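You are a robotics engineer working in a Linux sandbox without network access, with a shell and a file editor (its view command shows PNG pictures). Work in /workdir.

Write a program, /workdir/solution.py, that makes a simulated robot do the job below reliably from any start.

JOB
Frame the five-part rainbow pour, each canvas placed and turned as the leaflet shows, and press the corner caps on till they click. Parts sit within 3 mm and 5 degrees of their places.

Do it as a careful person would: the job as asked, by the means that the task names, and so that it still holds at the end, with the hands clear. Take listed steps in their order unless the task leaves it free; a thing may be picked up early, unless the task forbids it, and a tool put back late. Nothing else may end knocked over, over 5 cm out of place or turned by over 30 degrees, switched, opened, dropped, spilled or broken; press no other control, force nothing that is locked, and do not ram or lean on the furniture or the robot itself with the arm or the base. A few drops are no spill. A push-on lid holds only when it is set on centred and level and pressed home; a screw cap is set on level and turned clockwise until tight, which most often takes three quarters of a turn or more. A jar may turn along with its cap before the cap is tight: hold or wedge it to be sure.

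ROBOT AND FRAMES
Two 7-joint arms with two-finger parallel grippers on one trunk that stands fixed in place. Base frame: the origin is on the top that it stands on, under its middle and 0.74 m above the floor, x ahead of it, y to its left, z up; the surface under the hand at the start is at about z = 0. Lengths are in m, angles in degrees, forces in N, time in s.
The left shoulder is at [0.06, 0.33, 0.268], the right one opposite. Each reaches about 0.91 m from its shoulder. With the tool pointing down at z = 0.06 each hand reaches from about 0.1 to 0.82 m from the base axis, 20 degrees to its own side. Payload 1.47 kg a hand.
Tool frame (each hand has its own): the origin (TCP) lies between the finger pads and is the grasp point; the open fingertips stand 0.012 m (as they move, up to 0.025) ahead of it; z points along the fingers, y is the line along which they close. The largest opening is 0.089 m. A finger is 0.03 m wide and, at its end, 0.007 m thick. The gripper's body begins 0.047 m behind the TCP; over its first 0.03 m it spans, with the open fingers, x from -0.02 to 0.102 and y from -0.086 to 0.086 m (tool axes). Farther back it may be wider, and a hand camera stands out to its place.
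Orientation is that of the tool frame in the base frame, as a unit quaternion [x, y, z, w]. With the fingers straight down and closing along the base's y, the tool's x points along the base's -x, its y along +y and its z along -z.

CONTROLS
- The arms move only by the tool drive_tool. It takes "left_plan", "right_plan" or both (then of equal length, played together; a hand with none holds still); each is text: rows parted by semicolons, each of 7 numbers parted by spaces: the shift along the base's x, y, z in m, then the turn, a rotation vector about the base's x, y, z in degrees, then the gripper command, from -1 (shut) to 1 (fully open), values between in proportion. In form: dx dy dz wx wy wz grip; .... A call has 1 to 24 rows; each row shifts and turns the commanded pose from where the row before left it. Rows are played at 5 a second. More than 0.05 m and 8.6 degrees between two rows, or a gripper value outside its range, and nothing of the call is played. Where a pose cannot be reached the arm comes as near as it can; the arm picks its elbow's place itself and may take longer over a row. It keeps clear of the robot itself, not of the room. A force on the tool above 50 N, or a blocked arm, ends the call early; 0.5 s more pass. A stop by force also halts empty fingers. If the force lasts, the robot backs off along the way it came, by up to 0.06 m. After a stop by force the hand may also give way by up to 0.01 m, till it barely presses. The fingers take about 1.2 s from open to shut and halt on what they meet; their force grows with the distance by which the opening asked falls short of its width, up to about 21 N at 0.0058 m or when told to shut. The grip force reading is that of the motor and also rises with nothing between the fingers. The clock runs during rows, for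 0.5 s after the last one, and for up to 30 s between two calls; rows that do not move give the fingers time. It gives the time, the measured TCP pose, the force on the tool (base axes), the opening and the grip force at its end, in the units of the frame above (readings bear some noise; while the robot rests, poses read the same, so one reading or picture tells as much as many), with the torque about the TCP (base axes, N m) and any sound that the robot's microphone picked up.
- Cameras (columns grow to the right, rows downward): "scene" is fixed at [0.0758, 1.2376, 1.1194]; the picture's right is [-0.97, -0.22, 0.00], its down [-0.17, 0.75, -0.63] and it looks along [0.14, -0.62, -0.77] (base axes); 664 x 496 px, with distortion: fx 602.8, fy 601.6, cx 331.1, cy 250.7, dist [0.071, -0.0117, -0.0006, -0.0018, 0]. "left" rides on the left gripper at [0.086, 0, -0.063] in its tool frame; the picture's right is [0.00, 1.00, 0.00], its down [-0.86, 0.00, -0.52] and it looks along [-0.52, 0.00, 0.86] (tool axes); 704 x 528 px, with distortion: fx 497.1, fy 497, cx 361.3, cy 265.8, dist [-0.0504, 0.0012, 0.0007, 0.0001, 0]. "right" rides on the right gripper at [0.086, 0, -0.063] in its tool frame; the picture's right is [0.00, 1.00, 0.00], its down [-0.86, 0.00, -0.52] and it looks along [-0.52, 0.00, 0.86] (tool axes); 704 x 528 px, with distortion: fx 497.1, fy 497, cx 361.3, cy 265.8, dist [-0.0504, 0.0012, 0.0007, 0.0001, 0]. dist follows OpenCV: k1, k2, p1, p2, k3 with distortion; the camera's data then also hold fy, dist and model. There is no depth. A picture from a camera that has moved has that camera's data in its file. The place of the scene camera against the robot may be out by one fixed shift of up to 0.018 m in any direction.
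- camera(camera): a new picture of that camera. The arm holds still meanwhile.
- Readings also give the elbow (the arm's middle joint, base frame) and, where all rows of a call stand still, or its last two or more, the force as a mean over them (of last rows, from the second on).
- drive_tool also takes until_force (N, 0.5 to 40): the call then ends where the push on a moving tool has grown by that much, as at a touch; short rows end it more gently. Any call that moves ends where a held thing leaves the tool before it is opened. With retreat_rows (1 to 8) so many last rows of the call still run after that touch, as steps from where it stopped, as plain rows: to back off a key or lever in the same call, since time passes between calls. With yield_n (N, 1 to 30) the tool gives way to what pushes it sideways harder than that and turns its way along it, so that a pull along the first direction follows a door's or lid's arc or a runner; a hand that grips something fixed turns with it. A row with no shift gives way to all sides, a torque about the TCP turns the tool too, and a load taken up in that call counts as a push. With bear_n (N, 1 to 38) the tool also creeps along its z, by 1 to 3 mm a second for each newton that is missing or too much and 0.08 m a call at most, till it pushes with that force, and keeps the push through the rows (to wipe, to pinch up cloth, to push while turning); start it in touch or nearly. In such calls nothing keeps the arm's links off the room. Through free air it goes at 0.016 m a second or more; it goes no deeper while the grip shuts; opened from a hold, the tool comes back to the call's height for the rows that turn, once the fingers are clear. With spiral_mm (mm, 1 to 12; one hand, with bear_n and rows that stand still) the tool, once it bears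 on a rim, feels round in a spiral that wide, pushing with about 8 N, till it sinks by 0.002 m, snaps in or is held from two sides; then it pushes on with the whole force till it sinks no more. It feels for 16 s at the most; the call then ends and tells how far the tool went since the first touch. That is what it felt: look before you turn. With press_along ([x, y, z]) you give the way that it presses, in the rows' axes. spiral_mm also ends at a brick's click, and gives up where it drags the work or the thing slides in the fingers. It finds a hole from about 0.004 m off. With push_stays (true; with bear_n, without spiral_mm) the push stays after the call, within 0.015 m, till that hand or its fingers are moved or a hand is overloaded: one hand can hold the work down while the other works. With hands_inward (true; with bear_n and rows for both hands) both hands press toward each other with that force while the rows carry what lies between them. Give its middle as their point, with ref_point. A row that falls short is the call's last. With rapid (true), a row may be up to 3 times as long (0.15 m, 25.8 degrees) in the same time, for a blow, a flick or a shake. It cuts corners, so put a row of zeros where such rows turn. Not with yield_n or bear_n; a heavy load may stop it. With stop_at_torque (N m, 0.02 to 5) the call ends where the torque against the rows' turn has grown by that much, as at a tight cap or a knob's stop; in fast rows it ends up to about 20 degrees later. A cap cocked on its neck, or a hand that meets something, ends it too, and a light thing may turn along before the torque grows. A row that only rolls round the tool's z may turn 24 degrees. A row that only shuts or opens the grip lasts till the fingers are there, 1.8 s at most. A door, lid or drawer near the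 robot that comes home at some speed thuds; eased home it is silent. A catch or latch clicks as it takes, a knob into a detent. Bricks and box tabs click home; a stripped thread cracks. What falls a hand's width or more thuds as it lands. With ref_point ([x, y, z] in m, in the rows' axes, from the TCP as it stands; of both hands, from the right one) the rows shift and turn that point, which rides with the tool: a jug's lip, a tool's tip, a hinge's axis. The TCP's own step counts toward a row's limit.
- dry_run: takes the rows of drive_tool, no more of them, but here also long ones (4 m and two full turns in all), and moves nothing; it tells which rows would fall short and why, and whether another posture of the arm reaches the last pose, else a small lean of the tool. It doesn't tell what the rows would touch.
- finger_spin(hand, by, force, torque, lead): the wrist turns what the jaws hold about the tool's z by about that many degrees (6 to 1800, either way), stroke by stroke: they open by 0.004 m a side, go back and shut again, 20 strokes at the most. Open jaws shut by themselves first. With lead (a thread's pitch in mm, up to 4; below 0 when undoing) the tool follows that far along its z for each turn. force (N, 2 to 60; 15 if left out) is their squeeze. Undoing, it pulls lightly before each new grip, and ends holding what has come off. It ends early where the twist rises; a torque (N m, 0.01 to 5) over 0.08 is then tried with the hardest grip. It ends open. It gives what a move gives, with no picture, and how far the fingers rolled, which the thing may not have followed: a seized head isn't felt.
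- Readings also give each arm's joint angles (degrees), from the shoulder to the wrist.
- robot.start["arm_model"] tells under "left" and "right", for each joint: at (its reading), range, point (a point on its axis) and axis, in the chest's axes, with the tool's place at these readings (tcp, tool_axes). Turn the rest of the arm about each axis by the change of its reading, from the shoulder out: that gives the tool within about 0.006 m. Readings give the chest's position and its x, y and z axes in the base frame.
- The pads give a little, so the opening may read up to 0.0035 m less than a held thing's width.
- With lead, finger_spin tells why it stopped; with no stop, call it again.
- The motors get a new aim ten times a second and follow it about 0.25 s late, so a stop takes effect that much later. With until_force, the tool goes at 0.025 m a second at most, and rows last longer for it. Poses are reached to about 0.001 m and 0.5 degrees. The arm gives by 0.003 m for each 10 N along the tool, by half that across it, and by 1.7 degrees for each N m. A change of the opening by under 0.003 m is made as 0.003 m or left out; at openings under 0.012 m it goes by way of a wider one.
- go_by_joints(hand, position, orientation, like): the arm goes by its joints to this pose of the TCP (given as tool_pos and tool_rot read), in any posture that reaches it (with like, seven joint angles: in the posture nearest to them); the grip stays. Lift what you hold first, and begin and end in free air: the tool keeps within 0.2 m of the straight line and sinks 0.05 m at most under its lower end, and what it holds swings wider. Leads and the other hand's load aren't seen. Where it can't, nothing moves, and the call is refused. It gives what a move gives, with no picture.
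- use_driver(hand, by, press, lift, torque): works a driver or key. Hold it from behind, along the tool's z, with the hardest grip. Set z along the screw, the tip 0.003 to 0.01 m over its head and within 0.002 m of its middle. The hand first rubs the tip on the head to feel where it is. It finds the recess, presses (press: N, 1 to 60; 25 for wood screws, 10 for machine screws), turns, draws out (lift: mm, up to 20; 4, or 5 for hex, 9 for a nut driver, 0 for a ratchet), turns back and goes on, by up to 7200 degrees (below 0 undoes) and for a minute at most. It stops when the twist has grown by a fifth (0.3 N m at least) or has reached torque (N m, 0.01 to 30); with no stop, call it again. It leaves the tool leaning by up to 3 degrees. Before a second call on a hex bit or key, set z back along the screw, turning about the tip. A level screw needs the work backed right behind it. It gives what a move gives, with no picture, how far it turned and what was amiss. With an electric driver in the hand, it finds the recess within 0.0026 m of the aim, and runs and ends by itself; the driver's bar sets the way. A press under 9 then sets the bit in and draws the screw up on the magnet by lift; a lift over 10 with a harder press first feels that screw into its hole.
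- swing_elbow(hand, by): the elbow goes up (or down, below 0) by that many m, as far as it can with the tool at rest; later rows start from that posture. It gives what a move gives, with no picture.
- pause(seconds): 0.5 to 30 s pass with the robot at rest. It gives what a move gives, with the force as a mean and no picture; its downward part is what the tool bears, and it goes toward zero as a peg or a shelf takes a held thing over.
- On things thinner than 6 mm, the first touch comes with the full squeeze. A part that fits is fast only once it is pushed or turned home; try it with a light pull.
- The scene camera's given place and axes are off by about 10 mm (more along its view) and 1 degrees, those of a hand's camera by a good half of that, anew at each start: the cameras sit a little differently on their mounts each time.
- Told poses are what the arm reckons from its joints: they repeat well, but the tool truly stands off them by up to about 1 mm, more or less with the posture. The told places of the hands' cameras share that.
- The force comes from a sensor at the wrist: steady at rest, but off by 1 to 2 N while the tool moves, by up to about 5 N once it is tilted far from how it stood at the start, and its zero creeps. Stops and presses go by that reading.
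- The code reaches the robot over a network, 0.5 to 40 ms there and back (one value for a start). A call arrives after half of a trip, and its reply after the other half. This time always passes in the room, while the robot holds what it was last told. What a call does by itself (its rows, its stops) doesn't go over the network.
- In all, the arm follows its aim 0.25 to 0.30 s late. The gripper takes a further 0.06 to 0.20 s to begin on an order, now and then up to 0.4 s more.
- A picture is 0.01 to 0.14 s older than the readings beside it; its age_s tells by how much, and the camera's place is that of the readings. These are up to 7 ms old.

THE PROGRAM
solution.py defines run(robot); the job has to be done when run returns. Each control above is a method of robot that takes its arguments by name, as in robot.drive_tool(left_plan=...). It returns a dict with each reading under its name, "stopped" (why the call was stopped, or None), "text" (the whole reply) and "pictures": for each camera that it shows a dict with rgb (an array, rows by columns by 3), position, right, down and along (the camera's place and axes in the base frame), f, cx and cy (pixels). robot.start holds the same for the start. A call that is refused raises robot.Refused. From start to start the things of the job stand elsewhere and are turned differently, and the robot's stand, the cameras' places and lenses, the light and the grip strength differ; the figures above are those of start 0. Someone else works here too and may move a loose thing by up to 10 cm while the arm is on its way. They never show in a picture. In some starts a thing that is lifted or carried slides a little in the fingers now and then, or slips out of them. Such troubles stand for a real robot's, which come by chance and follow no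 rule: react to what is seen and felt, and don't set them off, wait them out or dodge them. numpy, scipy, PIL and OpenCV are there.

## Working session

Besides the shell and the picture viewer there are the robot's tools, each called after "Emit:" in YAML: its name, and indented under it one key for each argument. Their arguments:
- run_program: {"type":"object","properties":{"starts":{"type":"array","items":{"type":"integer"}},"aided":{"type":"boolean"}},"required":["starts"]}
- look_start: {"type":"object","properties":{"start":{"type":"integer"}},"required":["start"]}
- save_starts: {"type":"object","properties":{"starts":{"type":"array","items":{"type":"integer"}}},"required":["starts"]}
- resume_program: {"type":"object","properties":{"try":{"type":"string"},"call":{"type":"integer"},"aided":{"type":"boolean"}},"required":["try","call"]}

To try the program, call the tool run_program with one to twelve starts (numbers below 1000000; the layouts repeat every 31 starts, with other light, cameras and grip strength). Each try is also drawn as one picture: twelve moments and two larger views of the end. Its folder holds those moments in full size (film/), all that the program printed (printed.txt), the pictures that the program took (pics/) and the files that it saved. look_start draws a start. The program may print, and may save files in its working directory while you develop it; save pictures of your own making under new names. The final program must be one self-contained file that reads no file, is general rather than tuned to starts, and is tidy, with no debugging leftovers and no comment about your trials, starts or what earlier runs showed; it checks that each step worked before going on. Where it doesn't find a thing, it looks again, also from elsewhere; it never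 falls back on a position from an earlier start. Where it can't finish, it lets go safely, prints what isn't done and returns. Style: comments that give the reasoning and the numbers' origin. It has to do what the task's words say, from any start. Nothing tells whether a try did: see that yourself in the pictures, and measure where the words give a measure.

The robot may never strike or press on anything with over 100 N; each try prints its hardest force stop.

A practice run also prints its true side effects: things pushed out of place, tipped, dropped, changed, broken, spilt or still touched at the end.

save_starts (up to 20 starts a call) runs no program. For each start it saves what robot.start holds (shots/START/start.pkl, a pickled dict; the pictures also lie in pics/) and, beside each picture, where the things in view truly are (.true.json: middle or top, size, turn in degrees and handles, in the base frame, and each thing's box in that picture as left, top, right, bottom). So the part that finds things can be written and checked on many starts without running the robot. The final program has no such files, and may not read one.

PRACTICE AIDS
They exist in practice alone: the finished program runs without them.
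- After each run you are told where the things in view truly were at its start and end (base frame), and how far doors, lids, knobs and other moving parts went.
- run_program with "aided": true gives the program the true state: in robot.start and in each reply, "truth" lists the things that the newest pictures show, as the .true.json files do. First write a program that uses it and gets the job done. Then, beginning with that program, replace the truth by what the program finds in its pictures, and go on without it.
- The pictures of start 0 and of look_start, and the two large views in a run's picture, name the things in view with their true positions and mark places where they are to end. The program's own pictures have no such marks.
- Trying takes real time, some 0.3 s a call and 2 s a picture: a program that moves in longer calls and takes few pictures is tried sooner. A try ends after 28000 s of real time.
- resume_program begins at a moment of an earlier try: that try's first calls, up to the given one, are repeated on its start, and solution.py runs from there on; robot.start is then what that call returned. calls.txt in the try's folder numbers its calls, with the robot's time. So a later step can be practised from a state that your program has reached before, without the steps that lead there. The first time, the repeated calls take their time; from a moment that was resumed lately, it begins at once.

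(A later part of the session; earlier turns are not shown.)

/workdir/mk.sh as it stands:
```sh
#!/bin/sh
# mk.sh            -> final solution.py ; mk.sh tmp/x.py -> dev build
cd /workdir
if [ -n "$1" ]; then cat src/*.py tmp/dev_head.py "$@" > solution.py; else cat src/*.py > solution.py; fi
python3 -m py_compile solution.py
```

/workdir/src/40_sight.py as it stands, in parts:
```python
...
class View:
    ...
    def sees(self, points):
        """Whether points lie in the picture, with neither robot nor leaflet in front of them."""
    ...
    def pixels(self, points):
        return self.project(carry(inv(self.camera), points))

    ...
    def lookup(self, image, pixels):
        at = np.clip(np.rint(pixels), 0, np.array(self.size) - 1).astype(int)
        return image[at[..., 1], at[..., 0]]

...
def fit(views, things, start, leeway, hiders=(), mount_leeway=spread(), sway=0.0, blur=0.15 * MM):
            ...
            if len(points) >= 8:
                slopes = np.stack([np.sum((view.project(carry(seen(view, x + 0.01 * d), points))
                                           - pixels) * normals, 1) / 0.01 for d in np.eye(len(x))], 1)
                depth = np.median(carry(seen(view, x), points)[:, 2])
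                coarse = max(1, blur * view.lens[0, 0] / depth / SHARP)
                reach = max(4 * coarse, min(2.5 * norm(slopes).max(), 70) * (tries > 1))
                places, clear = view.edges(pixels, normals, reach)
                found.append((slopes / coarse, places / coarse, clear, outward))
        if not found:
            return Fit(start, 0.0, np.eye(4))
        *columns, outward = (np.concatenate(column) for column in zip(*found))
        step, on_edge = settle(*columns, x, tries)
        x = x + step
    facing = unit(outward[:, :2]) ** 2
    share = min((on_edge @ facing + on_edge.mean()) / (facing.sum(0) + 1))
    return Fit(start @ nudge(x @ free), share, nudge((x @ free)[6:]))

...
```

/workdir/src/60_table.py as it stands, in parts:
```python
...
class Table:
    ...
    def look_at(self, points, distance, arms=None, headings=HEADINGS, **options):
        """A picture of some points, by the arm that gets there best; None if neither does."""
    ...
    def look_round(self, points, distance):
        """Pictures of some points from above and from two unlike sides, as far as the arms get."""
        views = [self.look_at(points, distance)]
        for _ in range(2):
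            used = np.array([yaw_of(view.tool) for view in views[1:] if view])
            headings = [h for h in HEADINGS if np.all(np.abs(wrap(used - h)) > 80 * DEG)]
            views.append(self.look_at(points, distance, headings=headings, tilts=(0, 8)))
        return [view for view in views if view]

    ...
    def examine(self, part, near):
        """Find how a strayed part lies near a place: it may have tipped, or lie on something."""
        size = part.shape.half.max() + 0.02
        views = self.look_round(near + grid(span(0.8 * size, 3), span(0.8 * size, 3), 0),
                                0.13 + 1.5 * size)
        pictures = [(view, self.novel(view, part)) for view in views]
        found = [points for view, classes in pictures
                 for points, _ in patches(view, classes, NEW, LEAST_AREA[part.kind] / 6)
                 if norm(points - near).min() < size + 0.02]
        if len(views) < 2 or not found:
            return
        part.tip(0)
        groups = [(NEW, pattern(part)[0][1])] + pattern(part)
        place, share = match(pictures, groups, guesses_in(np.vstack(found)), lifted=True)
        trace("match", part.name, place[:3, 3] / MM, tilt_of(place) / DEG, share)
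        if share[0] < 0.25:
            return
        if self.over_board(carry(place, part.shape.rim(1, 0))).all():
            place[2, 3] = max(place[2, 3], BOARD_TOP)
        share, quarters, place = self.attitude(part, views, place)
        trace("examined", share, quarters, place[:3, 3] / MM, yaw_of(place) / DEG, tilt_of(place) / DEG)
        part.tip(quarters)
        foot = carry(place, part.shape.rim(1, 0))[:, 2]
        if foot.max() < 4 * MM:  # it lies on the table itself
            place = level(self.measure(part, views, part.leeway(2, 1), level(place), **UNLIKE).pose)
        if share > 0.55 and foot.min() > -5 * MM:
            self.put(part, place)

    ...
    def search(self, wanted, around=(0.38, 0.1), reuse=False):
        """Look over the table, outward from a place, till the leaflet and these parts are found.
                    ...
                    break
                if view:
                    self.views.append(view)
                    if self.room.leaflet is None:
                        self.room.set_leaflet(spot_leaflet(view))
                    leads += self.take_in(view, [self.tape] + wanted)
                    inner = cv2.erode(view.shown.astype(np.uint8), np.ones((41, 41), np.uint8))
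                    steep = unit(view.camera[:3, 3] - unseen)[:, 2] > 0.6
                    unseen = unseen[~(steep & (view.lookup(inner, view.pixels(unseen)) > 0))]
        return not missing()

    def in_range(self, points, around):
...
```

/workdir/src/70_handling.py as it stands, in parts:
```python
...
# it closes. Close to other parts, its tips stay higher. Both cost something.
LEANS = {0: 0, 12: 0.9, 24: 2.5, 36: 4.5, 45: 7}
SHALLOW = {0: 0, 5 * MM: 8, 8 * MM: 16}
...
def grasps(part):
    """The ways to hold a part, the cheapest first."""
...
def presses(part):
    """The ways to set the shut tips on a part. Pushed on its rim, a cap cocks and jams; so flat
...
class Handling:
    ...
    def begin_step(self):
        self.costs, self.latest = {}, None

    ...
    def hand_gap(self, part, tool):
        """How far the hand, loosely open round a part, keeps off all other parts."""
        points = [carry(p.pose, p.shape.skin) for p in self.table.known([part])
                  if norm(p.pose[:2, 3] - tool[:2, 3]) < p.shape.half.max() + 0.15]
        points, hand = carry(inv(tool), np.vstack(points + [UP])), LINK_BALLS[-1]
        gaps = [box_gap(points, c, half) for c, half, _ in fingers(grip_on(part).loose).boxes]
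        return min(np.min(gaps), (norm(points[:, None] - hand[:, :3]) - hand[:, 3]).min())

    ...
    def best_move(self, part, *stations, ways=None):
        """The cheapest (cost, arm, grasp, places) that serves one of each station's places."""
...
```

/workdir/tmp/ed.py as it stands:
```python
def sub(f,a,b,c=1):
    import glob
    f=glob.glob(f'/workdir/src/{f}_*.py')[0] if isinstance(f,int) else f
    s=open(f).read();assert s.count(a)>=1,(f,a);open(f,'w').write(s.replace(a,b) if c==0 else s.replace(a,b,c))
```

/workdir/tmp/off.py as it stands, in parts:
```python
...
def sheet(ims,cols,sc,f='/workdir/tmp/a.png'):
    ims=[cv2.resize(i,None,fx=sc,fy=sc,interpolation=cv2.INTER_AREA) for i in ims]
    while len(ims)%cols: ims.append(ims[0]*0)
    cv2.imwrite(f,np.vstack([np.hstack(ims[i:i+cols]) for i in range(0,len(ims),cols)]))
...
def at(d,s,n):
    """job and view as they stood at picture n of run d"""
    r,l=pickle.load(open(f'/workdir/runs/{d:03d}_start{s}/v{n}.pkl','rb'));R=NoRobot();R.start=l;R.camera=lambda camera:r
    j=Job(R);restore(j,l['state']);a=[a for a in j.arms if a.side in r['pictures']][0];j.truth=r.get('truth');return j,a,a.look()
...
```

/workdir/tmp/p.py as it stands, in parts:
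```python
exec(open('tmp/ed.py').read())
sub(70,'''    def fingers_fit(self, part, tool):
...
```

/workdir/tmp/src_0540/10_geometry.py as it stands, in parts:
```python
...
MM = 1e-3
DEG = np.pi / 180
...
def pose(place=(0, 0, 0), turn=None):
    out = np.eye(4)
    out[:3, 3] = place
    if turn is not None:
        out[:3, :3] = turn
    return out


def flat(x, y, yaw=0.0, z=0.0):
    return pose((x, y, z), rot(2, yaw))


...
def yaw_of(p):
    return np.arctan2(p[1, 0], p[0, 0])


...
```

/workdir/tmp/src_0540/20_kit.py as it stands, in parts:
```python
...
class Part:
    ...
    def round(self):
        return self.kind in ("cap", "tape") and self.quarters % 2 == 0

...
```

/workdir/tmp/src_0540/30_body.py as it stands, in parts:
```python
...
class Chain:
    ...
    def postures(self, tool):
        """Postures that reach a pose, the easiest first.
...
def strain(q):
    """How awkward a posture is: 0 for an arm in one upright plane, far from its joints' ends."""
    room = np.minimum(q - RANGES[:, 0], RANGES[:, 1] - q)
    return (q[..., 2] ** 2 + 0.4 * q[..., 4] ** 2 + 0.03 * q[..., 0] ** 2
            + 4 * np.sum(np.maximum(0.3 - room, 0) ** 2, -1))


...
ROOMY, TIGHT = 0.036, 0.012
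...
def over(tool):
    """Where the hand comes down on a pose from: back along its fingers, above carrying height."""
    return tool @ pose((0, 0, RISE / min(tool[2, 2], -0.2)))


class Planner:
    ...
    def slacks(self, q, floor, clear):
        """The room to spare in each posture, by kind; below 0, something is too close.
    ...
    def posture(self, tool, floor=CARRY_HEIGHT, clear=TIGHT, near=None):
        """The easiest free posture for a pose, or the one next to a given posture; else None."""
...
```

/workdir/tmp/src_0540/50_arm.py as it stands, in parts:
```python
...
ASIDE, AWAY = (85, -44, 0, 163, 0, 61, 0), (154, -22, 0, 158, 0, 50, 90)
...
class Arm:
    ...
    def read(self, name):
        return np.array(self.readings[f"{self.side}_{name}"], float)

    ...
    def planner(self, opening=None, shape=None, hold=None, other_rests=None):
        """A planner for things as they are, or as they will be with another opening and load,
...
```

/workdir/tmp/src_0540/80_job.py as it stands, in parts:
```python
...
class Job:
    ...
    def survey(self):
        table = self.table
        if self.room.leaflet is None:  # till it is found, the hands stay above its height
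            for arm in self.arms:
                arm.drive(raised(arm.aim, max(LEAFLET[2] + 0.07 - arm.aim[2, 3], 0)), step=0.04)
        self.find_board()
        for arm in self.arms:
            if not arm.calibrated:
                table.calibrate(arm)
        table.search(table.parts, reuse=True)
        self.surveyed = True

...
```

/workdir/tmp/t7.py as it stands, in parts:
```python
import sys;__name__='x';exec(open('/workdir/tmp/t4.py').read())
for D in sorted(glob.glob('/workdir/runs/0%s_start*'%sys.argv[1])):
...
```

```bash
cd /workdir && cat src/30_body.py
```

```text
# ---------------------------------------------------------------- the robot's body
# Link offsets and joint ranges are those of robot.start["arm_model"]; the ranges are 5 degrees
# short of the true ones, so that a straight stroke from a planned posture still has room.

UPPER_ARM = np.array([0.0525, 0, 0.293])
FOREARM = np.array([-0.0775, 0, 0.3425])
WRIST = np.array([-0.076, 0, 0.247])
RANGES = DEG * np.array([(-170, 170), (-111, 113), (-170, 170), (32, 176), (-170, 170),
                         (-90, 173), (-170, 170)])

# Balls (x, y, z, radius) that cover each link of the right arm, as its pictures show it.
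# The left arm is its mirror image.
LINK_BALLS = [np.array(balls) for balls in (
    [(0, 0, -.07, .048), (0, 0, 0, .05), (0, .04, 0, .05)],
    [(0, .075, 0, .05), (0, .07, .06, .04), (0, .04, .115, .045), (0, 0, .16, .047)],
    [(-.05, 0, -.08, .047), (-.025, 0, -.04, .047), (0, 0, 0, .05), (0, -.035, 0, .048)],
    [(0, -.065, 0, .045), (-.03, -.065, .05, .038), (-.06, -.04, .1, .042), (-.0775, 0, .15, .045)],
    [(0, 0, -.14, .043), (0, .02, -.09, .042), (0, .055, -.05, .036), (0, .06, 0, .04)],
    [(0, 0, 0, .044), (0, -.03, 0, .042), (-.076, 0, -.02, .042), (-.076, 0, .03, .042),
     (-.076, 0, .08, .042)],
    [(0, 0, -.125, .043), (0, .029, -.09, .036), (0, -.029, -.09, .036), (.055, 0, -.11, .016),
     (.09, 0, -.075, .024)])]
RADII = np.append(np.concatenate(LINK_BALLS)[:, 3], (.024, .024, .018, .018))  # knuckles, fingers
NEAR_SHOULDER, NEAR_HAND = slice(0, 7), slice(17, None)

# What never moves, as upright cylinders (x, y, radius, foot, top): the two arms' columns; the
# mast's foot, its bracket, the mast, which leans back a little, and its head.
POSTS = np.array([(.06, .33, .066, 0, .2), (.06, -.33, .066, 0, .2), (0, 0, .047, 0, .1),
                  (.04, 0, .033, .08, .125), (-.06, 0, .04, .08, .15), (0, 0, .025, .1, .35),
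                  (-.015, 0, .03, .35, .9), (0, 0, .12, .88, 1.3)])
BASES = np.array([(0.06, 0.33), (0.06, -0.33)])

OPEN = 0.0889
FINGERS_DOWN = rot(1, np.pi)
MOUNT = pose((0.086, 0, -0.063), rot(1, -31.14 * DEG) @ rot(2, 90 * DEG))  # camera on the tool


def fingertip(opening):
    """How far the tips stand ahead of the TCP: the fingers swing on links 55 mm long."""
    return np.sqrt(0.055 ** 2 - (0.0355 - (OPEN - opening) / 2) ** 2) - 0.030


def fingers(opening):
    """Both fingers in the tool's frame; they thicken in two steps from the tip up."""
    tip = fingertip(opening)
    return Shape([((0, s * (opening + thick) / 2, tip - (low + high) / 2),
                   (0.015, thick / 2, (high - low) / 2), 0) for s in (-1, 1)
                  for low, high, thick in ((0, .017, .007), (.017, .036, .013), (.036, .07, .03))])


class Chain:
    """Kinematics of one arm. A posture is its 7 joint angles; most methods take many at once."""

    def __init__(self, side):
        self.outward = 1 if side == "left" else -1
        self.shoulder = np.array([0.06, 0.33 * self.outward, 0.268])
        self.signs = np.array([-self.outward, 1] * 3 + [-self.outward])  # posture to readings

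    def links(self, q):
        place, turn, out = self.shoulder + 0 * q[..., :3], np.eye(3), []
        for k, offset in enumerate((0, 0, UPPER_ARM, 0, FOREARM, 0, WRIST)):
            before, turn = turn, turn @ rot(2 - k % 2, q[..., k] + np.pi * (k == 6))
            if k in (2, 4, 6):
                place = place + (turn if k == 2 else before) @ offset
            out.append((place, turn))
        return out

    def tool(self, q):
        return pose(*self.links(q)[-1])

    def balls(self, q, opening, load=()):
        """Centres of the balls that cover the arm, followed by the points of what it holds."""
        jaws = [(0, s * (opening / 2 + out), z) for out, z in ((.018, -.055), (.008, -.015))
                for s in (-1, 1)]
        local = [b[:, :3] * (1, -self.outward, 1) for b in LINK_BALLS]
        local[-1] = np.vstack([local[-1], jaws, np.reshape(load, (-1, 3))])
        return np.concatenate([place[..., None, :] + points @ np.swapaxes(turn, -1, -2)
                               for (place, turn), points in zip(self.links(q), local)], -2)

    def postures(self, tool):
        """Postures that reach a pose, the easiest first.

        With joint 7 given, the wrist's place is known, its distance from the shoulder gives the
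        elbow's bend, and the forearm has to stand square to joint 6. Joint 7 is stepped round
        from where the arm lies in one upright plane.
        """
        square = tool[:3, :3].T @ np.cross(UP, tool[:3, 3] - self.shoulder)
        steps = np.concatenate([np.arange(-180, 180, 4.0), (-2, -1, 1, 2, 178, 179, -179, -178)])
        q7 = wrap(np.arctan2(-square[0], -square[1]) + steps * DEG)
        hand = tool[:3, :3] @ rot(2, -q7 - np.pi)
        span = tool[:3, 3] - hand @ WRIST - self.shoulder
        upper, fore, line = norm(UPPER_ARM), norm(FOREARM), unit(span)
        straight = np.arctan2(UPPER_ARM[0], UPPER_ARM[2]) - np.arctan2(FOREARM[0], FOREARM[2])
        found = []
        with np.errstate(invalid="ignore", divide="ignore"):  # out of reach gives nan
            q4 = straight + np.arccos((norm(span) ** 2 - upper ** 2 - fore ** 2) / (2 * upper * fore))
            bent = UPPER_ARM + rot(1, q4) @ FOREARM
            lead = np.arctan2(bent[:, 0], bent[:, 2])
            along = np.sum(hand[:, :, 1] * line, 1)
            across = hand[:, :, 1] - along[:, None] * line
            cos = (-along / np.tan(q4 - lead) / norm(across))[:, None]
            for s, t in CORNERS:
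                e = cos * unit(across) + s * np.sqrt(1 - cos ** 2) * np.cross(line, unit(across))
                arm = np.stack([e, np.cross(line, e), line], 2) @ rot(1, -lead)
                rest = np.swapaxes(arm @ rot(1, q4), 1, 2) @ hand
                found.append(np.stack([
                    np.arctan2(t * arm[:, 1, 2], t * arm[:, 0, 2]), t * np.arccos(arm[:, 2, 2]),
                    np.arctan2(t * arm[:, 2, 1], -t * arm[:, 2, 0]), q4,
                    np.arctan2(-rest[:, 0, 1], rest[:, 1, 1]),
                    np.arctan2(-rest[:, 2, 0], rest[:, 2, 2]), q7], 1))
            q = np.concatenate(found)
            q = q[((q > RANGES[:, 0]) & (q < RANGES[:, 1])).all(1)]
        return q[np.argsort(strain(q))]


def strain(q):
    """How awkward a posture is: 0 for an arm in one upright plane, far from its joints' ends."""
    room = np.minimum(q - RANGES[:, 0], RANGES[:, 1] - q)
    return (q[..., 2] ** 2 + 0.4 * q[..., 4] ** 2 + 0.03 * q[..., 0] ** 2
            + 4 * np.sum(np.maximum(0.3 - room, 0) ** 2, -1))


COMPASS = rot(2, np.arange(24) * 15 * DEG)[:, :2, 0]
OWN_ROOM = 0.33 * np.abs(COMPASS[:, 1]) + 0.375  # what the arms take up, folded and at rest


class Room:
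    """What the arms have to keep off.

    Walls are not looked for. The arms keep within their own room and close to whatever has been
    seen to stand on the table: within 0.15 m, and toward the leaflet's back, where a wall is to be
    expected, within the 0.07 m that a hand needs.
    """

    def __init__(self):
        self.leaflet = None  # its pose: x along its face, y to its back
        self.seen, self.margin = np.zeros(len(COMPASS)), 0.07  # in each direction of the compass

    def widen(self, places):
        self.seen = np.maximum(self.seen, (np.array(places)[:, :2] @ COMPASS.T).max(0))

    def set_leaflet(self, place):
        if place is not None:
            self.leaflet = place
            self.margin = np.where(COMPASS @ place[:2, 1] > np.cos(30 * DEG), 0.07, 0.15)
            self.widen(carry(place, grid(span(LEAFLET[0], 2), 0, 0)))

    def gaps(self, points, unknown=True):
        """Distance of points from the robot's fixed parts and from the leaflet.

        While the leaflet is unknown, it counts as standing anywhere ahead of the bases.
        """
        p = points[..., None, :]
        aside = norm(p[..., :2] - POSTS[:, :2]) - POSTS[:, 2]
        above = np.maximum(POSTS[:, 3] - p[..., 2], p[..., 2] - POSTS[:, 4])
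        gap = np.where((aside > 0) & (above > 0), np.hypot(aside, above),
                       np.maximum(aside, above)).min(-1)
        if self.leaflet is None:
            near = 0.28 - points[..., 0]
            return np.minimum(gap, np.maximum(points[..., 2] - LEAFLET[2], near)) if unknown else gap
        x, y, z = np.moveaxis(carry(inv(self.leaflet), points), -1, 0)
        face = z * np.sin(LEAFLET_LEAN) - (y + LEAFLET[1]) * np.cos(LEAFLET_LEAN)
        sides = np.stack([np.abs(x) - LEAFLET[0], np.maximum(face, z - LEAFLET[2])], -1)
        return np.minimum(gap, norm(np.maximum(sides, 0)) + np.minimum(sides.max(-1), 0))

    def beyond(self, points):
        """How far points stand out of the room that is known to be open."""
        return (points[..., :2] @ COMPASS.T - np.maximum(self.seen + self.margin, OWN_ROOM)).max(-1)


# Room between the arm and all else. go_by_joints wants about as much as ROOMY round the robot's
# own parts; rows get by with less.
ROOMY, TIGHT = 0.036, 0.012
APART = 0.03  # between the two arms, the robot's guard wants this much more
CARRY_HEIGHT = 0.056  # the tips and their load pass 10 mm over the finished frame
RISE = 0.065


def over(tool):
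    """Where the hand comes down on a pose from: back along its fingers, above carrying height."""
    return tool @ pose((0, 0, RISE / min(tool[2, 2], -0.2)))


class Planner:
    """Postures and paths for one arm, with a given opening and load, while the other rests."""

    def __init__(self, chain, room, other_balls, opening, load=(), refused=()):
        self.chain, self.room, self.other, self.opening = chain, room, other_balls, opening
        self.refused = refused
        tips = [(0.015 * i, j * (opening / 2 + 0.007), fingertip(opening)) for i, j in CORNERS]
        self.load = np.vstack([tips, np.reshape(load, (-1, 3))])
        self.radii = np.append(RADII, np.zeros(len(self.load)))

    def slacks(self, q, floor, clear):
        """The room to spare in each posture, by kind; below 0, something is too close.

        The kinds: mast and leaflet, its own shoulder, the other arm, walls, the far side behind
        the mast, the wrist over its shoulder (where go_by_joints is apt to swing into another
        posture), the links over the table, and the tips and their load over a given floor.
        """
        balls, radii = self.chain.balls(q, self.opening, self.load), self.radii
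        moving, size = balls[:, 3:], radii[3:]  # the first link only turns on its column
        own = norm(balls[:, NEAR_HAND, None] - balls[:, None, NEAR_SHOULDER])
        squares = (np.sum(moving ** 2, 2)[..., None] + np.sum(self.other ** 2, 1)
                   - 2 * moving @ self.other.T)
        return np.stack([
            (self.room.gaps(moving[:, 2:]) - size[2:]).min(1) - clear,
            (own - radii[NEAR_HAND, None] - radii[NEAR_SHOULDER]).min((1, 2)) - clear,
            (np.sqrt(np.abs(squares)) - size[:, None] - RADII).min((1, 2)) - clear - APART,
            -(self.room.beyond(moving) + size).max(1),
            np.maximum(moving[..., 0] + 0.02, moving[..., 1] * self.chain.outward - 0.05).min(1),
            np.sum((balls[:, NEAR_HAND.start] - self.chain.shoulder) * rot(2, q[:, 0])[..., 0], 1) - 0.04,
            (moving[..., 2] - size)[:, :len(RADII) - 7].min(1) - min(floor + 0.024, CARRY_HEIGHT),
            balls[:, len(RADII):, 2].min(1) - floor], 1)

    def slack(self, q, floor, clear=TIGHT):
        return self.slacks(q, floor, clear).min(1)

    def posture(self, tool, floor=CARRY_HEIGHT, clear=TIGHT, near=None):
        """The easiest free posture for a pose, or the one next to a given posture; else None."""
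        q = self.chain.postures(tool)
        for refused in self.refused:
            q = q[np.abs(q - refused).max(1) > 12 * DEG]
        if near is not None:
            far = np.abs(q - near).max(1)
            q = q[np.argsort(far)][:min(3, np.sum(far < 35 * DEG))]
        for batch in np.split(q, (6, 40)):
            if len(batch):
                free = batch[self.slack(batch, floor, clear) > 0]
                if len(free):
                    return free[np.argmin(self.cost(free))]
        return None

    def cost(self, q):
        return strain(q) - 90 * np.minimum(self.slacks(q, 0, ROOMY)[:, :3].min(1), 0)

    def stroke(self, tool):
        """Posture over a pose and cost for coming down on it from there, or None."""
        bare = Planner(self.chain, self.room, self.other, self.opening, (), self.refused)
        low = bare.posture(tool, floor=-4 * MM)  # down there, the load is in a place of its own
        high = None if low is None else self.posture(over(tool), near=low)
        if high is None:
            return None
        return high, self.cost(np.array([low, high])).max()

    def free_share(self, a, b, least):
        """How much of the straight run of the joints from a to b leaves the least room asked."""
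        steps = 1 + int(np.abs(b - a).max() / (2.5 * DEG))
        free = (self.slacks(np.linspace(a, b, steps + 1), CARRY_HEIGHT, 0) > least).all(1)
        return 1 if free.all() else max(np.argmin(free) - 1, 0) / steps

    def least_room(self, ends, clear):
        """The room that a path has to leave; between tight ends, it may be as tight as they are."""
        slacks = self.slacks(np.array(ends), CARRY_HEIGHT, 0).min(0)
        return np.minimum(slacks, clear * (np.arange(len(slacks)) < 3)) - 2 * MM

    def passes_other(self, path):
        """Whether a path comes close to the other arm."""
        q = np.vstack([np.linspace(a, b, 50) for a, b in zip(path, path[1:])])
        return self.slacks(q, 0, ROOMY)[:, 2].min() < 0

    def path(self, start, goal):
        """Postures that lead from start to goal, or None: the shortest of a few searches."""
        draw, found = np.random.default_rng(0), []
        for clear, tries in ((ROOMY, 150), (ROOMY, 150), (ROOMY, 150), (ROOMY, 600), (TIGHT, 2500)):
            least = self.least_room([start, goal], clear)
            if self.free_share(start, goal, least) == 1:
                return [start, goal]
            nodes = None if found and tries > 150 else self.join(start, goal, least, tries, draw)
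            if nodes:
                kept = [0]
                while kept[-1] < len(nodes) - 1:  # from each posture on to the farthest in sight
                    kept.append(next(k for k in range(len(nodes) - 1, kept[-1], -1) if k == kept[-1] + 1
                                     or self.free_share(nodes[kept[-1]], nodes[k], least) == 1))
                found.append([nodes[k] for k in kept])
        return min(found, key=self.length, default=None)

    def length(self, path):
        places = self.chain.links(np.array(path))[-1][0]
        return np.sum(0.2 + norm(np.diff(path, axis=0)) + 3 * norm(np.diff(places, axis=0)))

    def skirt(self, path, shunned):
        """The path, or a detour by two places beside it that leads less over shunned ground."""
        def burden(way):
            q = np.vstack([np.linspace(a, b, 12) for a, b in zip(way, way[1:])])
            places = self.chain.links(q)[-1][0]
            return self.length(way) + 30 * norm(np.diff(places, axis=0)) @ shunned(places[1:])

        start, goal, stations = path[0], path[-1], []
        for q in (0.75 * start + 0.25 * goal, 0.25 * start + 0.75 * goal):
            beside = [self.posture(pose(shift) @ self.chain.tool(q), clear=ROOMY, near=q)
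                      for shift in grid(span(0.12, 5), span(0.12, 5), 0.005)]
            stations.append([other for other in beside if other is not None])
        least = self.least_room([start, goal], ROOMY)
        ways = sorted([path] + [[start, *two, goal] for two in itertools.product(*stations)], key=burden)
        return next(way for way in ways if way is path
                    or all(self.free_share(a, b, least) == 1 for a, b in zip(way, way[1:])))

    def join(self, start, goal, least, tries, draw):
        """Grow a tree of free moves from each end till the two meet. They grow first toward
        postures above and outward of the ends, then toward ever more scattered ones."""
        hints = [start, goal]
        for (out, up), q in itertools.product(((0, .05), (.08, .05), (0, .16), (.16, .16)), hints[:2]):
            tool = self.chain.tool(q)
            outward = unit((tool[:3, 3] - self.chain.shoulder) * (1, 1, 0))
            others = self.chain.postures(pose(out * outward + up * UP) @ tool)
            hints.append(min(others, key=lambda other, q=q: norm(other - q), default=q))
        hints, trees = np.array(hints), ([[start]], [[goal]])  # a tree is a list of its branches
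        for k in range(2, tries):
            a, b = hints[draw.integers(len(hints), size=2)]
            aim = a + draw.random() * (b - a) + draw.normal(size=7) * draw.random() * min(k / 100, 1.5)
            aim = hints[k] if k < len(hints) else np.clip(aim, *RANGES.T)
            for tree in (trees[k % 2], trees[1 - k % 2]):
                branch = tree[np.argmin(norm(np.array([branch[-1] for branch in tree]) - aim))]
                share = self.free_share(branch[-1], aim, least)
                if share == 0:
                    break
                aim = aim if share == 1 else branch[-1] + 0.7 * share * (aim - branch[-1])
                tree.append(branch + [aim])
            else:
                if share == 1:
                    return trees[0][-1] + trees[1][-1][-2::-1]
        return None
```

```bash
cd /workdir && cat > tmp/t9.py <<'E'
import sys;__name__='x';exec(open('/workdir/tmp/t4.py').read())
j,a,v=at(51,60,85);print([p.pose[:3,3] for p in j.table.parts if p.kind=='cap'],j.table.tape.pose)
c=np.array([[.142,-.232,.008]]);ims=[];L=[]
for n in list(range(0,20))+list(range(85,130)):
    j,a,v=at(51,60,n)
    caps=[np.round(p.pose[:2,3],3) for p in j.table.parts if p.kind=='cap' and p.pose is not None]
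    if v.sees(c)[0] or n==85:
        u=v.pixels(c);print(n,a.side,np.rint(u),'shown',v.lookup(v.shown,u),'cls',v.lookup(v.classes,u),len(caps));im=v.rgb[...,::-1].copy();cv2.circle(im,tuple(u[0].astype(int)),25,(0,0,255),2);im[~v.shown]//=2;cv2.putText(im,str(n),(10,40),0,1.5,(0,0,255),2);ims.append(im)
sheet(ims[:12],4,.5)
E
python3 tmp/t9.py
```

```text
[array([ 0.4 , -0.12,  0.03]), array([ 0.26, -0.19,  0.03]), array([ 0.21, -0.4 ,  0.  ]), array([0.23, 0.33, 0.  ])] None
1 right [[587. 190.]] shown [ True] cls [16] 0
6 right [[327. 348.]] shown [ True] cls [16] 0
9 right [[124. 210.]] shown [ True] cls [16] 0
16 left [[  9. 102.]] shown [ True] cls [1] 0
85 right [[ 25492. -37130.]] shown [False] cls [256] 4
87 left [[178.   4.]] shown [ True] cls [16] 3
88 right [[331. 210.]] shown [ True] cls [16] 3
91 left [[279. 521.]] shown [ True] cls [16] 3
92 right [[  8. 415.]] shown [ True] cls [16] 3
97 right [[238. 261.]] shown [ True] cls [16] 3
98 right [[360.  44.]] shown [ True] cls [16] 3
113 right [[198. 429.]] shown [ True] cls [16] 3
114 right [[366. 210.]] shown [ True] cls [16] 3
115 right [[339.  74.]] shown [ True] cls [16] 3
119 left [[473. 409.]] shown [False] cls [256] 3
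120 left [[ 26. 419.]] shown [ True] cls [16] 3
125 right [[290. 295.]] shown [ True] cls [16] 3
126 right [[444.  16.]] shown [False] cls [256] 3
```

View /workdir/tmp/a.png

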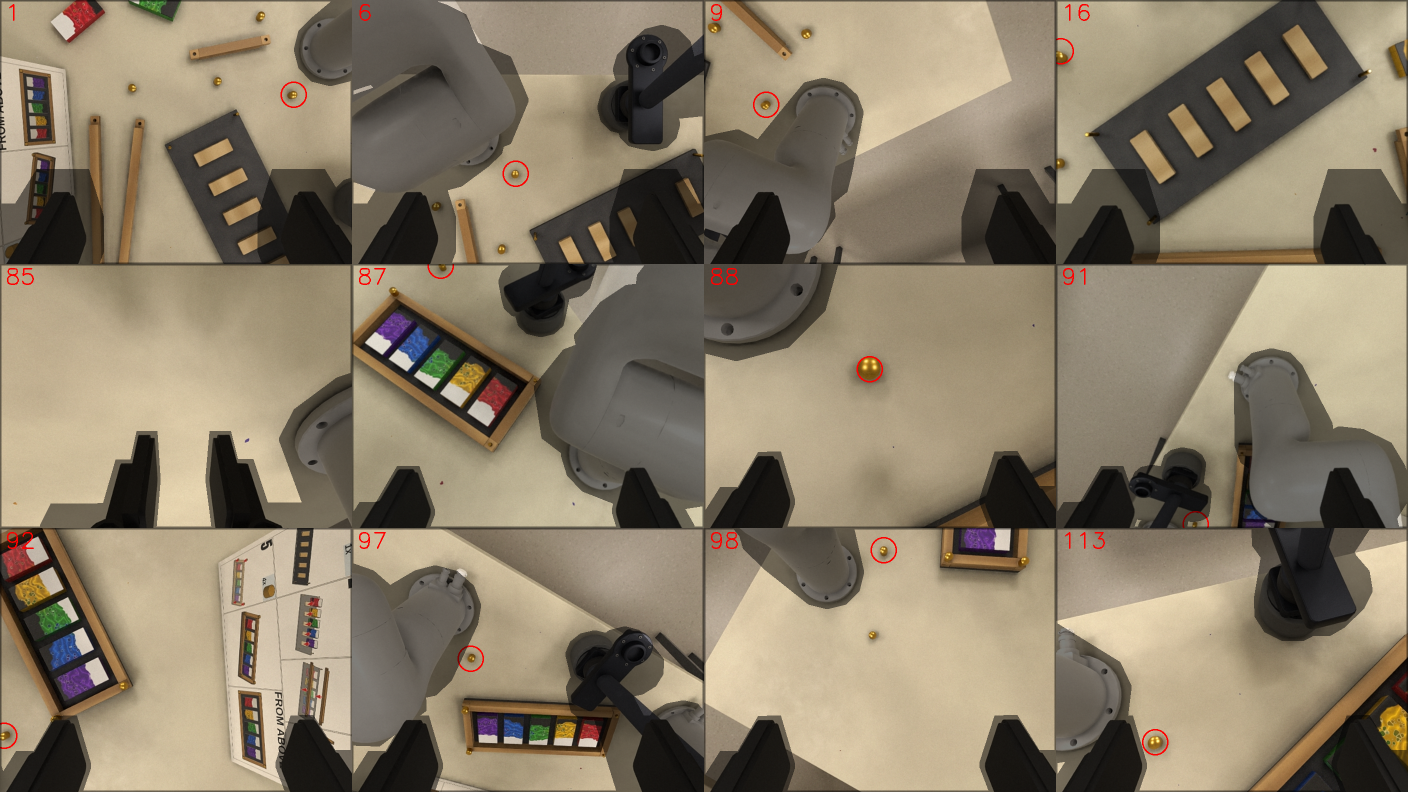

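```bash
cd /workdir; grep -l "" runs/*_start11/log.txt | while read f; do echo $f; grep "== cap\|relay\|finished\|Not done" $f | tail -8; done; cat > tmp/t9.py <<'E'
import sys;__name__='x';exec(open('/workdir/tmp/t4.py').read())
np.set_printoptions(precision=3)
j,a,v=at(51,42,84);H=j.hands;p=[p for p in j.table.parts if p.kind=='cap' and p not in j.table.seated][0];print(p.pose[:3,3],yaw_of(p.pose)/DEG)
out=[]
for g in grasps(p):
    tool=p.pose@g.tool
    for arm in j.arms:
        pl=arm.planner(.026,other_rests=AWAY);q=arm.chain.postures(tool)
        if len(q):
            s=pl.slacks(q,-.004,TIGHT);k=s.min(1).argmax();out.append((s[k].min(),arm.side,g.cost,tool[:3,2],s[k],H.hand_gap(p,tool)))
for o in sorted(out,key=lambda o:-o[0])[:8]: print(*o)
E
python3 tmp/t9.py
```

```text
runs/025_start11/log.txt
Not done: red canvas, yellow canvas, long rail, long rail, short rail, short rail, cap, cap, cap, cap
runs/026_start11/log.txt
runs/027_start11/log.txt
runs/028_start11/log.txt
   v73 == cap left 1.91 0
   v78 relay? 4.79 3.91 2.86
   v78 == cap left 4.79 2.50
   v81 == cap left 2.92 2.50
   v84 == cap left 2.92 2.50
   v87 == cap left 2.92 2.50
   v90 == cap left 2.92 2.50
Not done: cap
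runs/029_start11/log.txt
runs/032_start11/log.txt
   v46 relay? 5.09 0.00 4.61
   v67 == cap left 0.21 0.00
   v72 == cap left 0.31 0.00
   v77 == cap left 2.17 0.00
   v82 relay? 4.92 4.32 2.79
   v82 == cap left 4.92 2.50
Not done: short rail, cap, cap, cap, cap
[0.079 0.017 0.   ] -123.61616776876429
-0.0011532441132704567 left 2.5 [-0.364 -0.181 -0.914] [-0.001  0.081  0.229  0.336  0.072  0.151  0.02   0.007] 0.02339223587819344
-0.0011532441132705885 left 18.5 [-0.364 -0.181 -0.914] [-0.001  0.066  0.227  0.335  0.072  0.102  0.028  0.015] 0.0271157503092037
-0.0011532441132709355 left 10.5 [-0.364 -0.181 -0.914] [-0.001  0.107  0.228  0.29   0.072  0.164  0.025  0.012] 0.02560112361752412
-0.0011532441132709771 right 18.5 [-0.364 -0.181 -0.914] [-0.001  0.161  0.149  0.223  0.072  0.108  0.028  0.015] 0.0271157503092037
-0.0011532441132710188 right 2.5 [-0.364 -0.181 -0.914] [-0.001  0.189  0.153  0.257  0.072  0.208  0.02   0.007] 0.02339223587819344
-0.0011532441132710673 right 10.5 [-0.364 -0.181 -0.914] [-0.001  0.142  0.15   0.174  0.072  0.058  0.025  0.012] 0.02560112361752412
-0.0019918302886918586 left 12.5 [-0.527 -0.261 -0.809] [-0.002  0.116  0.241  0.288  0.071  0.134  0.001  0.012] 0.009552582969308818
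-0.0019918302886923166 right 20.5 [-0.527 -0.261 -0.809] [-0.002  0.246  0.137  0.283  0.071  0.328  0.004  0.015] 0.010858865205155936
```

```bash
cd /workdir && sed -n 1,190p src/50_arm.py
```

```text
# ---------------------------------------------------------------- moving an arm

# Postures of rest: folded up on the arm's outer side; and turned on round to the back, which
# takes its shoulder out of the way as well.
ASIDE, AWAY = (85, -44, 0, 163, 0, 61, 0), (154, -22, 0, 158, 0, 50, 90)
HANDY = 0.4  # the distance from its shoulder at which a hand works most freely


class Setback(Exception):
    """A step did not go as planned. The job looks at how things stand and tries anew."""


class Arm:
    """One arm with its gripper and camera."""

    def __init__(self, robot, side, room, readings):
        self.robot, self.side, self.room, self.readings = robot, side, room, readings
        self.chain = Chain(side)
        self.other = None
        self.mount, self.calibrated = MOUNT, False
        self.aim, self.opening = self.pose, self.width  # as last commanded
        self.part, self.hold = None, None  # what it holds, and its pose in the tool's frame
        self.clicks = 0  # heard during this arm's moves
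        self.refused = []  # postures that the robot would not take

    def read(self, name):
        return np.array(self.readings[f"{self.side}_{name}"], float)

    @property
    def pose(self):
        return pose(self.read("tool_pos"), Rotation.from_quat(self.read("tool_rot")).as_matrix())

    @property
    def posture(self):
        return self.read("joint angles") * DEG * self.chain.signs

    @property
    def width(self):
        return float(np.clip(self.read("grip_width"), 0, OPEN))

    @property
    def holds(self):
        """Whether the fingers press on something; open in the air, they read 0.2 N at most."""
        return self.width > 0.005 and self.read("grip_force") > 0.5

    def distance(self, points):
        """Of points from the shoulder, on the level."""
        return norm((points - self.chain.shoulder)[..., :2])

    def balls(self):
        return self.chain.balls(self.posture, self.width)

    def planner(self, opening=None, shape=None, hold=None, other_rests=None):
        """A planner for things as they are, or as they will be with another opening and load,
        or with the other arm in a posture of rest."""
        if shape is None and self.part:
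            shape, hold = self.part.shape, self.hold
        load = () if shape is None else carry(hold, shape.rim(0.025, 0))
        other = (self.other.balls() if other_rests is None
                 else self.other.chain.balls(self.other.rest(other_rests), OPEN))
        return Planner(self.chain, self.room, other, self.width if opening is None else opening,
                       load, self.refused)

    def rest(self, where):
        return DEG * np.array([where[0] * self.chain.outward, *where[1:]])

    def call(self, control, **arguments):
        reply = getattr(self.robot, control)(**arguments)
        self.readings.update(reply)
        self.clicks += any(word in str(reply.get("heard")) for word in ("snap", "click"))
        if reply["stopped"]:
            self.aim = self.pose
        return reply["stopped"] or ""

    def reach(self, goal, move):
        """Make a move and check where it ended. Tells whether a touch that was asked for ended it."""
        for _ in range(6):
            stop = move()
            if "left the tool" not in stop or not self.holds:  # a light hold can read as lost
                break
        if "as much as was asked" in stop:
            return True
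        shift, turn = between(self.pose, goal)
        give = 1.2 * MM * norm(self.read("force"))  # stretched out, the arm yields 1 mm a newton
        if not stop and (norm(shift) > 4 * MM + give or norm(turn) > 4 * DEG):
            self.aim, stop = self.pose, "it fell short of its aim"
            self.refused.append(self.posture)
        if stop:
            raise Setback(f"{self.side} arm: {stop}")
        self.aim = goal
        return False

    def travel(self, posture, tool=None, shunned=None):
        """Go to a posture on a free path. The other arm makes way first if it is in that path."""
        other = self.other
        for rest in (None,) if other.part else (ASIDE, AWAY):
            planner = self.planner(other_rests=rest)
            if rest == ASIDE and any(planner.passes_other([q, q]) for q in (self.posture, posture)):
                continue
            path = planner.path(self.posture, posture)
            if path:
                break
        resting = rest is None or np.abs(other.posture - other.rest(rest)).max() < 8 * DEG
        if path and not resting and self.planner().passes_other(path):
            other.follow(other.planner().path(other.posture, other.rest(rest)) or [])
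            path = self.planner().path(self.posture, posture)
        try:
            if path is None:
                raise Setback(f"the {self.side} arm has no free path")
            self.follow(self.planner().skirt(path, shunned) if shunned else path, tool)
        except Setback as setback:
            if "left the tool" not in str(setback):
                self.refused.append(posture)
            raise

    def follow(self, path, tool=None):
        for a, b in zip(path, path[1:]):
            self.leg(a, b, tool if b is path[-1] else None)

    def leg(self, a, b, tool=None):
        """Run the joints straight from a to b.

        The move is halved till the tool bulges by under 45 mm, which go_by_joints takes as it is;
        with a load, also till it is short and so stays slow. Where that call finds it too tight,
        rows do it bit by bit; they have a guard of their own.
        """
        goal = self.chain.tool(b) if tool is None else tool
        ends = self.chain.links(np.array([a, (a + b) / 2, b]))[-1][0]
        bulge = norm((ends[1] - (ends[0] + ends[2]) / 2) * (0.3, 0.3, 1))
        if bulge < 0.045 and not (self.part and norm(ends[2] - ends[0]) > 0.15):
            try:
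                return self.reach(goal, functools.partial(
                    self.call, "go_by_joints", hand=self.side, position=goal[:3, 3].tolist(),
                    orientation=Rotation.from_matrix(goal[:3, :3]).as_quat().tolist(),
                    like=(b * self.chain.signs / DEG).tolist()))
            except self.robot.Refused:
                if np.abs(self.posture - a).max() > 25 * DEG:
                    raise Setback(f"the {self.side} arm has strayed from its path") from None
                if np.abs(b - a).max() < 12 * DEG:
                    return self.drive(goal)
        self.leg(a, (a + b) / 2)
        return self.leg((a + b) / 2, b, tool)

    def play(self, goals=(), step=1, still=0, **options):
        """Rows of about `step` (a call takes 24) that lead from pose to pose, then still ones."""
        rows = []
        for start, goal in zip([self.aim, *goals], goals):
            shift, turn = between(start, goal)
            count = int(np.clip(np.ceil(max(norm(shift) / step, norm(turn) / (8 * DEG))), 1, 11))
            rows += [np.append(shift, turn / DEG) / count] * count
        grip = np.clip(2 * self.opening / OPEN - 1, -1, 1)
        plan = "; ".join(" ".join(f"{v:.6f}" for v in (*row, grip))
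                         for row in rows + [np.zeros(6)] * still)
        return self.call("drive_tool", **{f"{self.side}_plan": plan}, **options)

    def drive(self, *goals, step=0.02, **options):
        return self.reach(goals[-1], lambda: self.play(goals, step, **options))

    def withdraw(self):
        """Straight up past the neighbouring parts, and on to where the hand came down from."""
        self.drive(raised(self.aim, 0.025), over(self.aim))

    def weigh(self, *goals, step=0.004):
        """Move, stand still, and return the steady force and torque."""
        self.drive(*goals, step=step, still=2)
        return np.append(self.read("force"), self.read("wrist_torque"))

    def line_up(self, goal):
        """Weigh at a pose that is met as closely as the arm can: its aim goes in steps of 1 mm."""
        for _ in range(3):
            load = self.weigh(goal)
            miss = self.pose[:3, 3] - goal[:3, 3]
            if np.abs(miss).max() < 0.6 * MM:
                break
            self.aim = pose(miss - np.clip(miss, -0.3 * MM, 0.3 * MM)) @ goal
        return load

    def feel(self, goal, force):
        """Move straight toward a pose, and tell whether a touch ended the move first."""
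        return self.drive(goal, step=0.005, until_force=force)

    def grip(self, opening):
        if abs(opening - self.opening) > 0.1 * MM:
            self.opening = opening
            for _ in range(4):  # a first light touch that comes and goes ends the call early
                if not self.play(still=1):
                    break
```

```bash
cd /workdir && cat > tmp/t10.py <<'E'
import sys;__name__='x';exec(open('/workdir/tmp/t4.py').read())
j,a,v=at(51,42,84);H=j.hands;T=j.table;p=[p for p in T.parts if p.kind=='cap' and p not in T.seated][0]
for c,rs,angs in (((0,0),(.07,.08,.09,.1),(0,15,30,60,90)),((.06,-.33),(.085,.1,.12),(0,45,90,-90))):
  for r in rs:
    o=[]
    for an in angs:
        p.pose=flat(c[0]+r*np.cos(an*DEG),c[1]+r*np.sin(an*DEG),.2);H.begin_step();t=time.time();m=H.best_move(p,[p.pose]);t=time.time()-t
        d=H.best_move(p,[p.pose],ways=presses(p))
        o.append('%5.1f/%4.1f (%2.0fs)'%(m[0],d[0],t))
    print(c,r,*o,flush=True)
E
python3 tmp/t10.py
```

```text
(0, 0) 0.07   inf/ inf ( 9s)   inf/ inf ( 9s)   inf/ inf ( 9s)   inf/ inf ( 9s)   inf/ inf (10s)
(0, 0) 0.08   inf/ inf (10s)  22.7/ inf (10s)   inf/ inf (10s)   6.1/ inf ( 3s)   5.4/ inf ( 3s)
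(0, 0) 0.09   4.8/ 8.0 ( 3s)   4.2/ 8.1 ( 2s)   3.4/ 7.6 ( 2s)   4.2/ 2.9 ( 2s)   3.9/ 2.3 ( 2s)
(0, 0) 0.1   3.5/ 7.4 ( 2s)   3.2/ 7.1 ( 1s)   2.6/ 6.7 ( 1s)   2.2/ 2.0 ( 1s)   2.0/ 1.6 ( 1s)
(0.06, -0.33) 0.085   inf/ inf ( 3s)   inf/ inf ( 3s)   inf/ inf ( 3s)   inf/ inf ( 2s)
(0.06, -0.33) 0.1   inf/ inf ( 3s)   4.9/ inf ( 1s)   inf/ inf ( 4s)   inf/ inf ( 2s)
(0.06, -0.33) 0.12   3.6/ 5.5 ( 1s)   1.9/ 5.6 ( 0s)   3.0/ 5.7 ( 0s)   4.0/ 5.4 ( 1s)
```

```bash
cd /workdir && cat > tmp/e.py <<'E'
exec(open('tmp/ed.py').read())
sub(30,'''        return strain(q) - 90 * np.minimum(self.slacks(q, 0, ROOMY)[:, :3].min(1), 0)
''','''        room = self.slacks(q, 0, 0)[:, :3].min(1)
        return strain(q) + 90 * np.maximum(ROOMY - room, 0) + 1500 * np.maximum(TIGHT - room, 0)
''')
sub(30,'''low = bare.posture(tool, floor=-4 * MM)  # down there, the load is in a place of its own''','''low = bare.posture(tool, -4 * MM, LEAST)  # down there, the load is in a place of its own''')
sub(30,'''self.posture(over(tool), near=low)''','''self.posture(over(tool), clear=LEAST, near=low)''')
sub(30,'''# own parts; rows get by with less.
ROOMY, TIGHT = 0.036, 0.012''','''# own parts; rows get by with less. LEAST is for a part that lies against the robot's feet.
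ROOMY, TIGHT, LEAST = 0.036, 0.012, 0.004''')
sub(70,'''24: 2.5, 36: 4.5''','''24: 2.5, 30: 3.5, 36: 4.5''')
sub(60,'''            views.append(self.look_at(points, distance, headings=headings, tilts=(0, 8)))''','''            views.append(self.look_at(points, distance, headings=headings, tilts=(0, 8))
                         or self.look_at(points, distance + 0.08, headings=headings))''')
sub(60,'''        if len(views) < 2 or not found:''','''        if not found:''')
sub(60,'''                    unseen = unseen[~(steep & (view.lookup(inner, view.pixels(unseen)) > 0))]
''','''                    unseen = unseen[~(steep & (view.lookup(inner, view.pixels(unseen)) > 0))]
        self.views += earlier
''')
sub(80,'''        table.search(table.parts, reuse=True)
''','''        for caps in (False, True):  # till the yellow canvas is known, a bit of it may pass for a cap
            table.search([part for part in table.parts if (part.kind == "cap") == caps], reuse=True)
''')
E
python3 tmp/e.py; python3 tmp/t10.py; ./mk.sh tmp/e_job.py
```

```text
(0, 0) 0.07   inf/ inf (10s)  19.9/ inf (10s)   inf/ inf (11s)   inf/ inf (11s)  14.4/ inf ( 7s)
(0, 0) 0.08   6.1/17.9 ( 3s)   5.3/12.7 ( 3s)   6.0/17.8 ( 3s)   6.1/21.7 ( 3s)   5.4/ 7.8 ( 3s)
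(0, 0) 0.09   4.8/ 8.0 ( 3s)   4.2/ 8.1 ( 3s)   3.4/ 7.6 ( 3s)   4.2/ 2.9 ( 3s)   3.9/ 2.3 ( 3s)
(0, 0) 0.1   3.5/ 7.4 ( 2s)   3.2/ 7.1 ( 1s)   2.6/ 6.7 ( 1s)   2.2/ 2.0 ( 1s)   2.0/ 1.6 ( 1s)
(0.06, -0.33) 0.085   inf/ inf ( 4s)   inf/ inf ( 4s)   inf/ inf ( 4s)   inf/ inf ( 3s)
(0.06, -0.33) 0.1   7.4/17.2 ( 1s)   4.9/12.3 ( 1s)   9.9/20.8 ( 2s)   7.5/17.2 ( 1s)
(0.06, -0.33) 0.12   3.6/ 5.5 ( 1s)   1.9/ 5.6 ( 0s)   3.0/ 5.7 ( 0s)   4.0/ 5.4 ( 1s)
```

Emit:
resume_program:
  try: "051_start42"
  call: 439
  aided: true

```text
start 42: the program ran to its end; ended at 715 s after 51 calls; force stops 0; side effects: none; picture: runs/052_start42/film.png
truly, at the start (base frame, m): frame backboard middle [0.235, 0.231, 0.02], turned -85.0 degrees; red mini canvas middle [0.218, -0.122, 0.008], turned 133.0 degrees; yellow mini canvas middle [0.348, 0.725, 0.008], turned -78.0 degrees; green mini canvas middle [0.406, -0.024, 0.008], turned -164.0 degrees; blue mini canvas middle [0.351, 0.609, 0.008], turned 108.0 degrees; purple mini canvas middle [0.543, 0.568, 0.008], turned -45.0 degrees; long frame rail middle [0.368, 0.242, 0.01], turned -89.0 degrees; short frame rail middle [0.163, 0.563, 0.01], turned -4.0 degrees; long frame rail middle [0.437, 0.309, 0.01], turned -86.0 degrees; short frame rail middle [0.286, -0.26, 0.01], turned -136.0 degrees; corner cap middle [0.498, -0.051, 0.008], turned 179.0 degrees; corner cap middle [0.474, 0.031, 0.008], turned 10.0 degrees; corner cap middle [0.349, -0.146, 0.008], turned -127.0 degrees; frame leaflet middle [0.614, 0.224, 0.133], turned -93.0 degrees
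truly, at the end (base frame, m): frame backboard middle [0.29, 0.24, 0.02], turned -85.0 degrees; red mini canvas middle [0.279, 0.376, 0.019], turned -85.0 degrees; yellow mini canvas middle [0.284, 0.308, 0.019], turned -85.0 degrees; green mini canvas middle [0.29, 0.24, 0.019], turned -85.0 degrees; blue mini canvas middle [0.296, 0.173, 0.019], turned -85.0 degrees; purple mini canvas middle [0.302, 0.105, 0.019], turned -85.0 degrees; long frame rail middle [0.215, 0.234, 0.021], turned -85.0 degrees; short frame rail middle [0.305, 0.055, 0.021], turned -175.0 degrees; long frame rail middle [0.365, 0.247, 0.021], turned 95.0 degrees; short frame rail middle [0.274, 0.426, 0.021], turned -175.0 degrees; corner cap middle [0.2, 0.419, 0.039], turned 125.0 degrees; corner cap middle [0.38, 0.061, 0.039], turned 133.0 degrees; corner cap middle [0.231, 0.049, 0.039], turned 31.0 degrees; corner cap middle [0.349, 0.432, 0.039], turned 65.0 degrees
resumed from /workdir/runs/051_start42/states.pkl
The frame is finished. cpu 8
```

Emit:
resume_program:
  try: "051_start60"
  call: 436
  aided: true

```text
start 60: the program ran to its end; ended at 786 s after 115 calls; force stops 0; side effects: none; picture: runs/053_start60/film.png
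truly, at the start (base frame, m): frame backboard middle [0.25, 0.01, 0.02], turned 116.0 degrees; red mini canvas middle [0.591, -0.394, 0.008], turned -50.0 degrees; yellow mini canvas middle [0.21, 0.318, 0.008], turned 13.0 degrees; green mini canvas middle [0.431, -0.431, 0.008], turned -112.0 degrees; blue mini canvas middle [0.304, 0.447, 0.008], turned 121.0 degrees; purple mini canvas middle [0.512, 0.386, 0.008], turned -157.0 degrees; long frame rail middle [0.552, 0.007, 0.01], turned 91.0 degrees; short frame rail middle [0.405, 0.269, 0.01], turned 6.0 degrees; long frame rail middle [0.484, 0.013, 0.01], turned -97.0 degrees; short frame rail middle [0.276, -0.33, 0.01], turned 11.0 degrees; corner cap middle [0.21, -0.398, 0.008], turned 73.0 degrees; corner cap middle [0.142, -0.232, 0.008], turned -170.0 degrees; corner cap middle [0.3, -0.261, 0.008], turned -16.0 degrees; corner cap middle [0.479, -0.247, 0.008], turned -162.0 degrees; frame leaflet middle [0.701, -0.07, 0.133], turned -86.0 degrees
truly, at the end (base frame, m): frame backboard middle [0.25, 0.01, 0.02], turned 116.0 degrees; red mini canvas middle [0.19, 0.132, 0.019], turned -64.0 degrees; yellow mini canvas middle [0.219, 0.071, 0.019], turned -64.0 degrees; purple mini canvas middle [0.311, -0.111, 0.019], turned -64.0 degrees; long frame rail middle [0.182, -0.024, 0.021], turned 116.0 degrees; short frame rail middle [0.332, -0.156, 0.021], turned -154.0 degrees; long frame rail middle [0.317, 0.044, 0.021], turned 116.0 degrees; short frame rail middle [0.167, 0.177, 0.021], turned -154.0 degrees; corner cap middle [0.234, 0.21, 0.039], turned 100.0 degrees; corner cap middle [0.399, -0.123, 0.039], turned 23.0 degrees
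resumed from /workdir/runs/051_start60/states.pkl
The frame is finished. cpu 21
```

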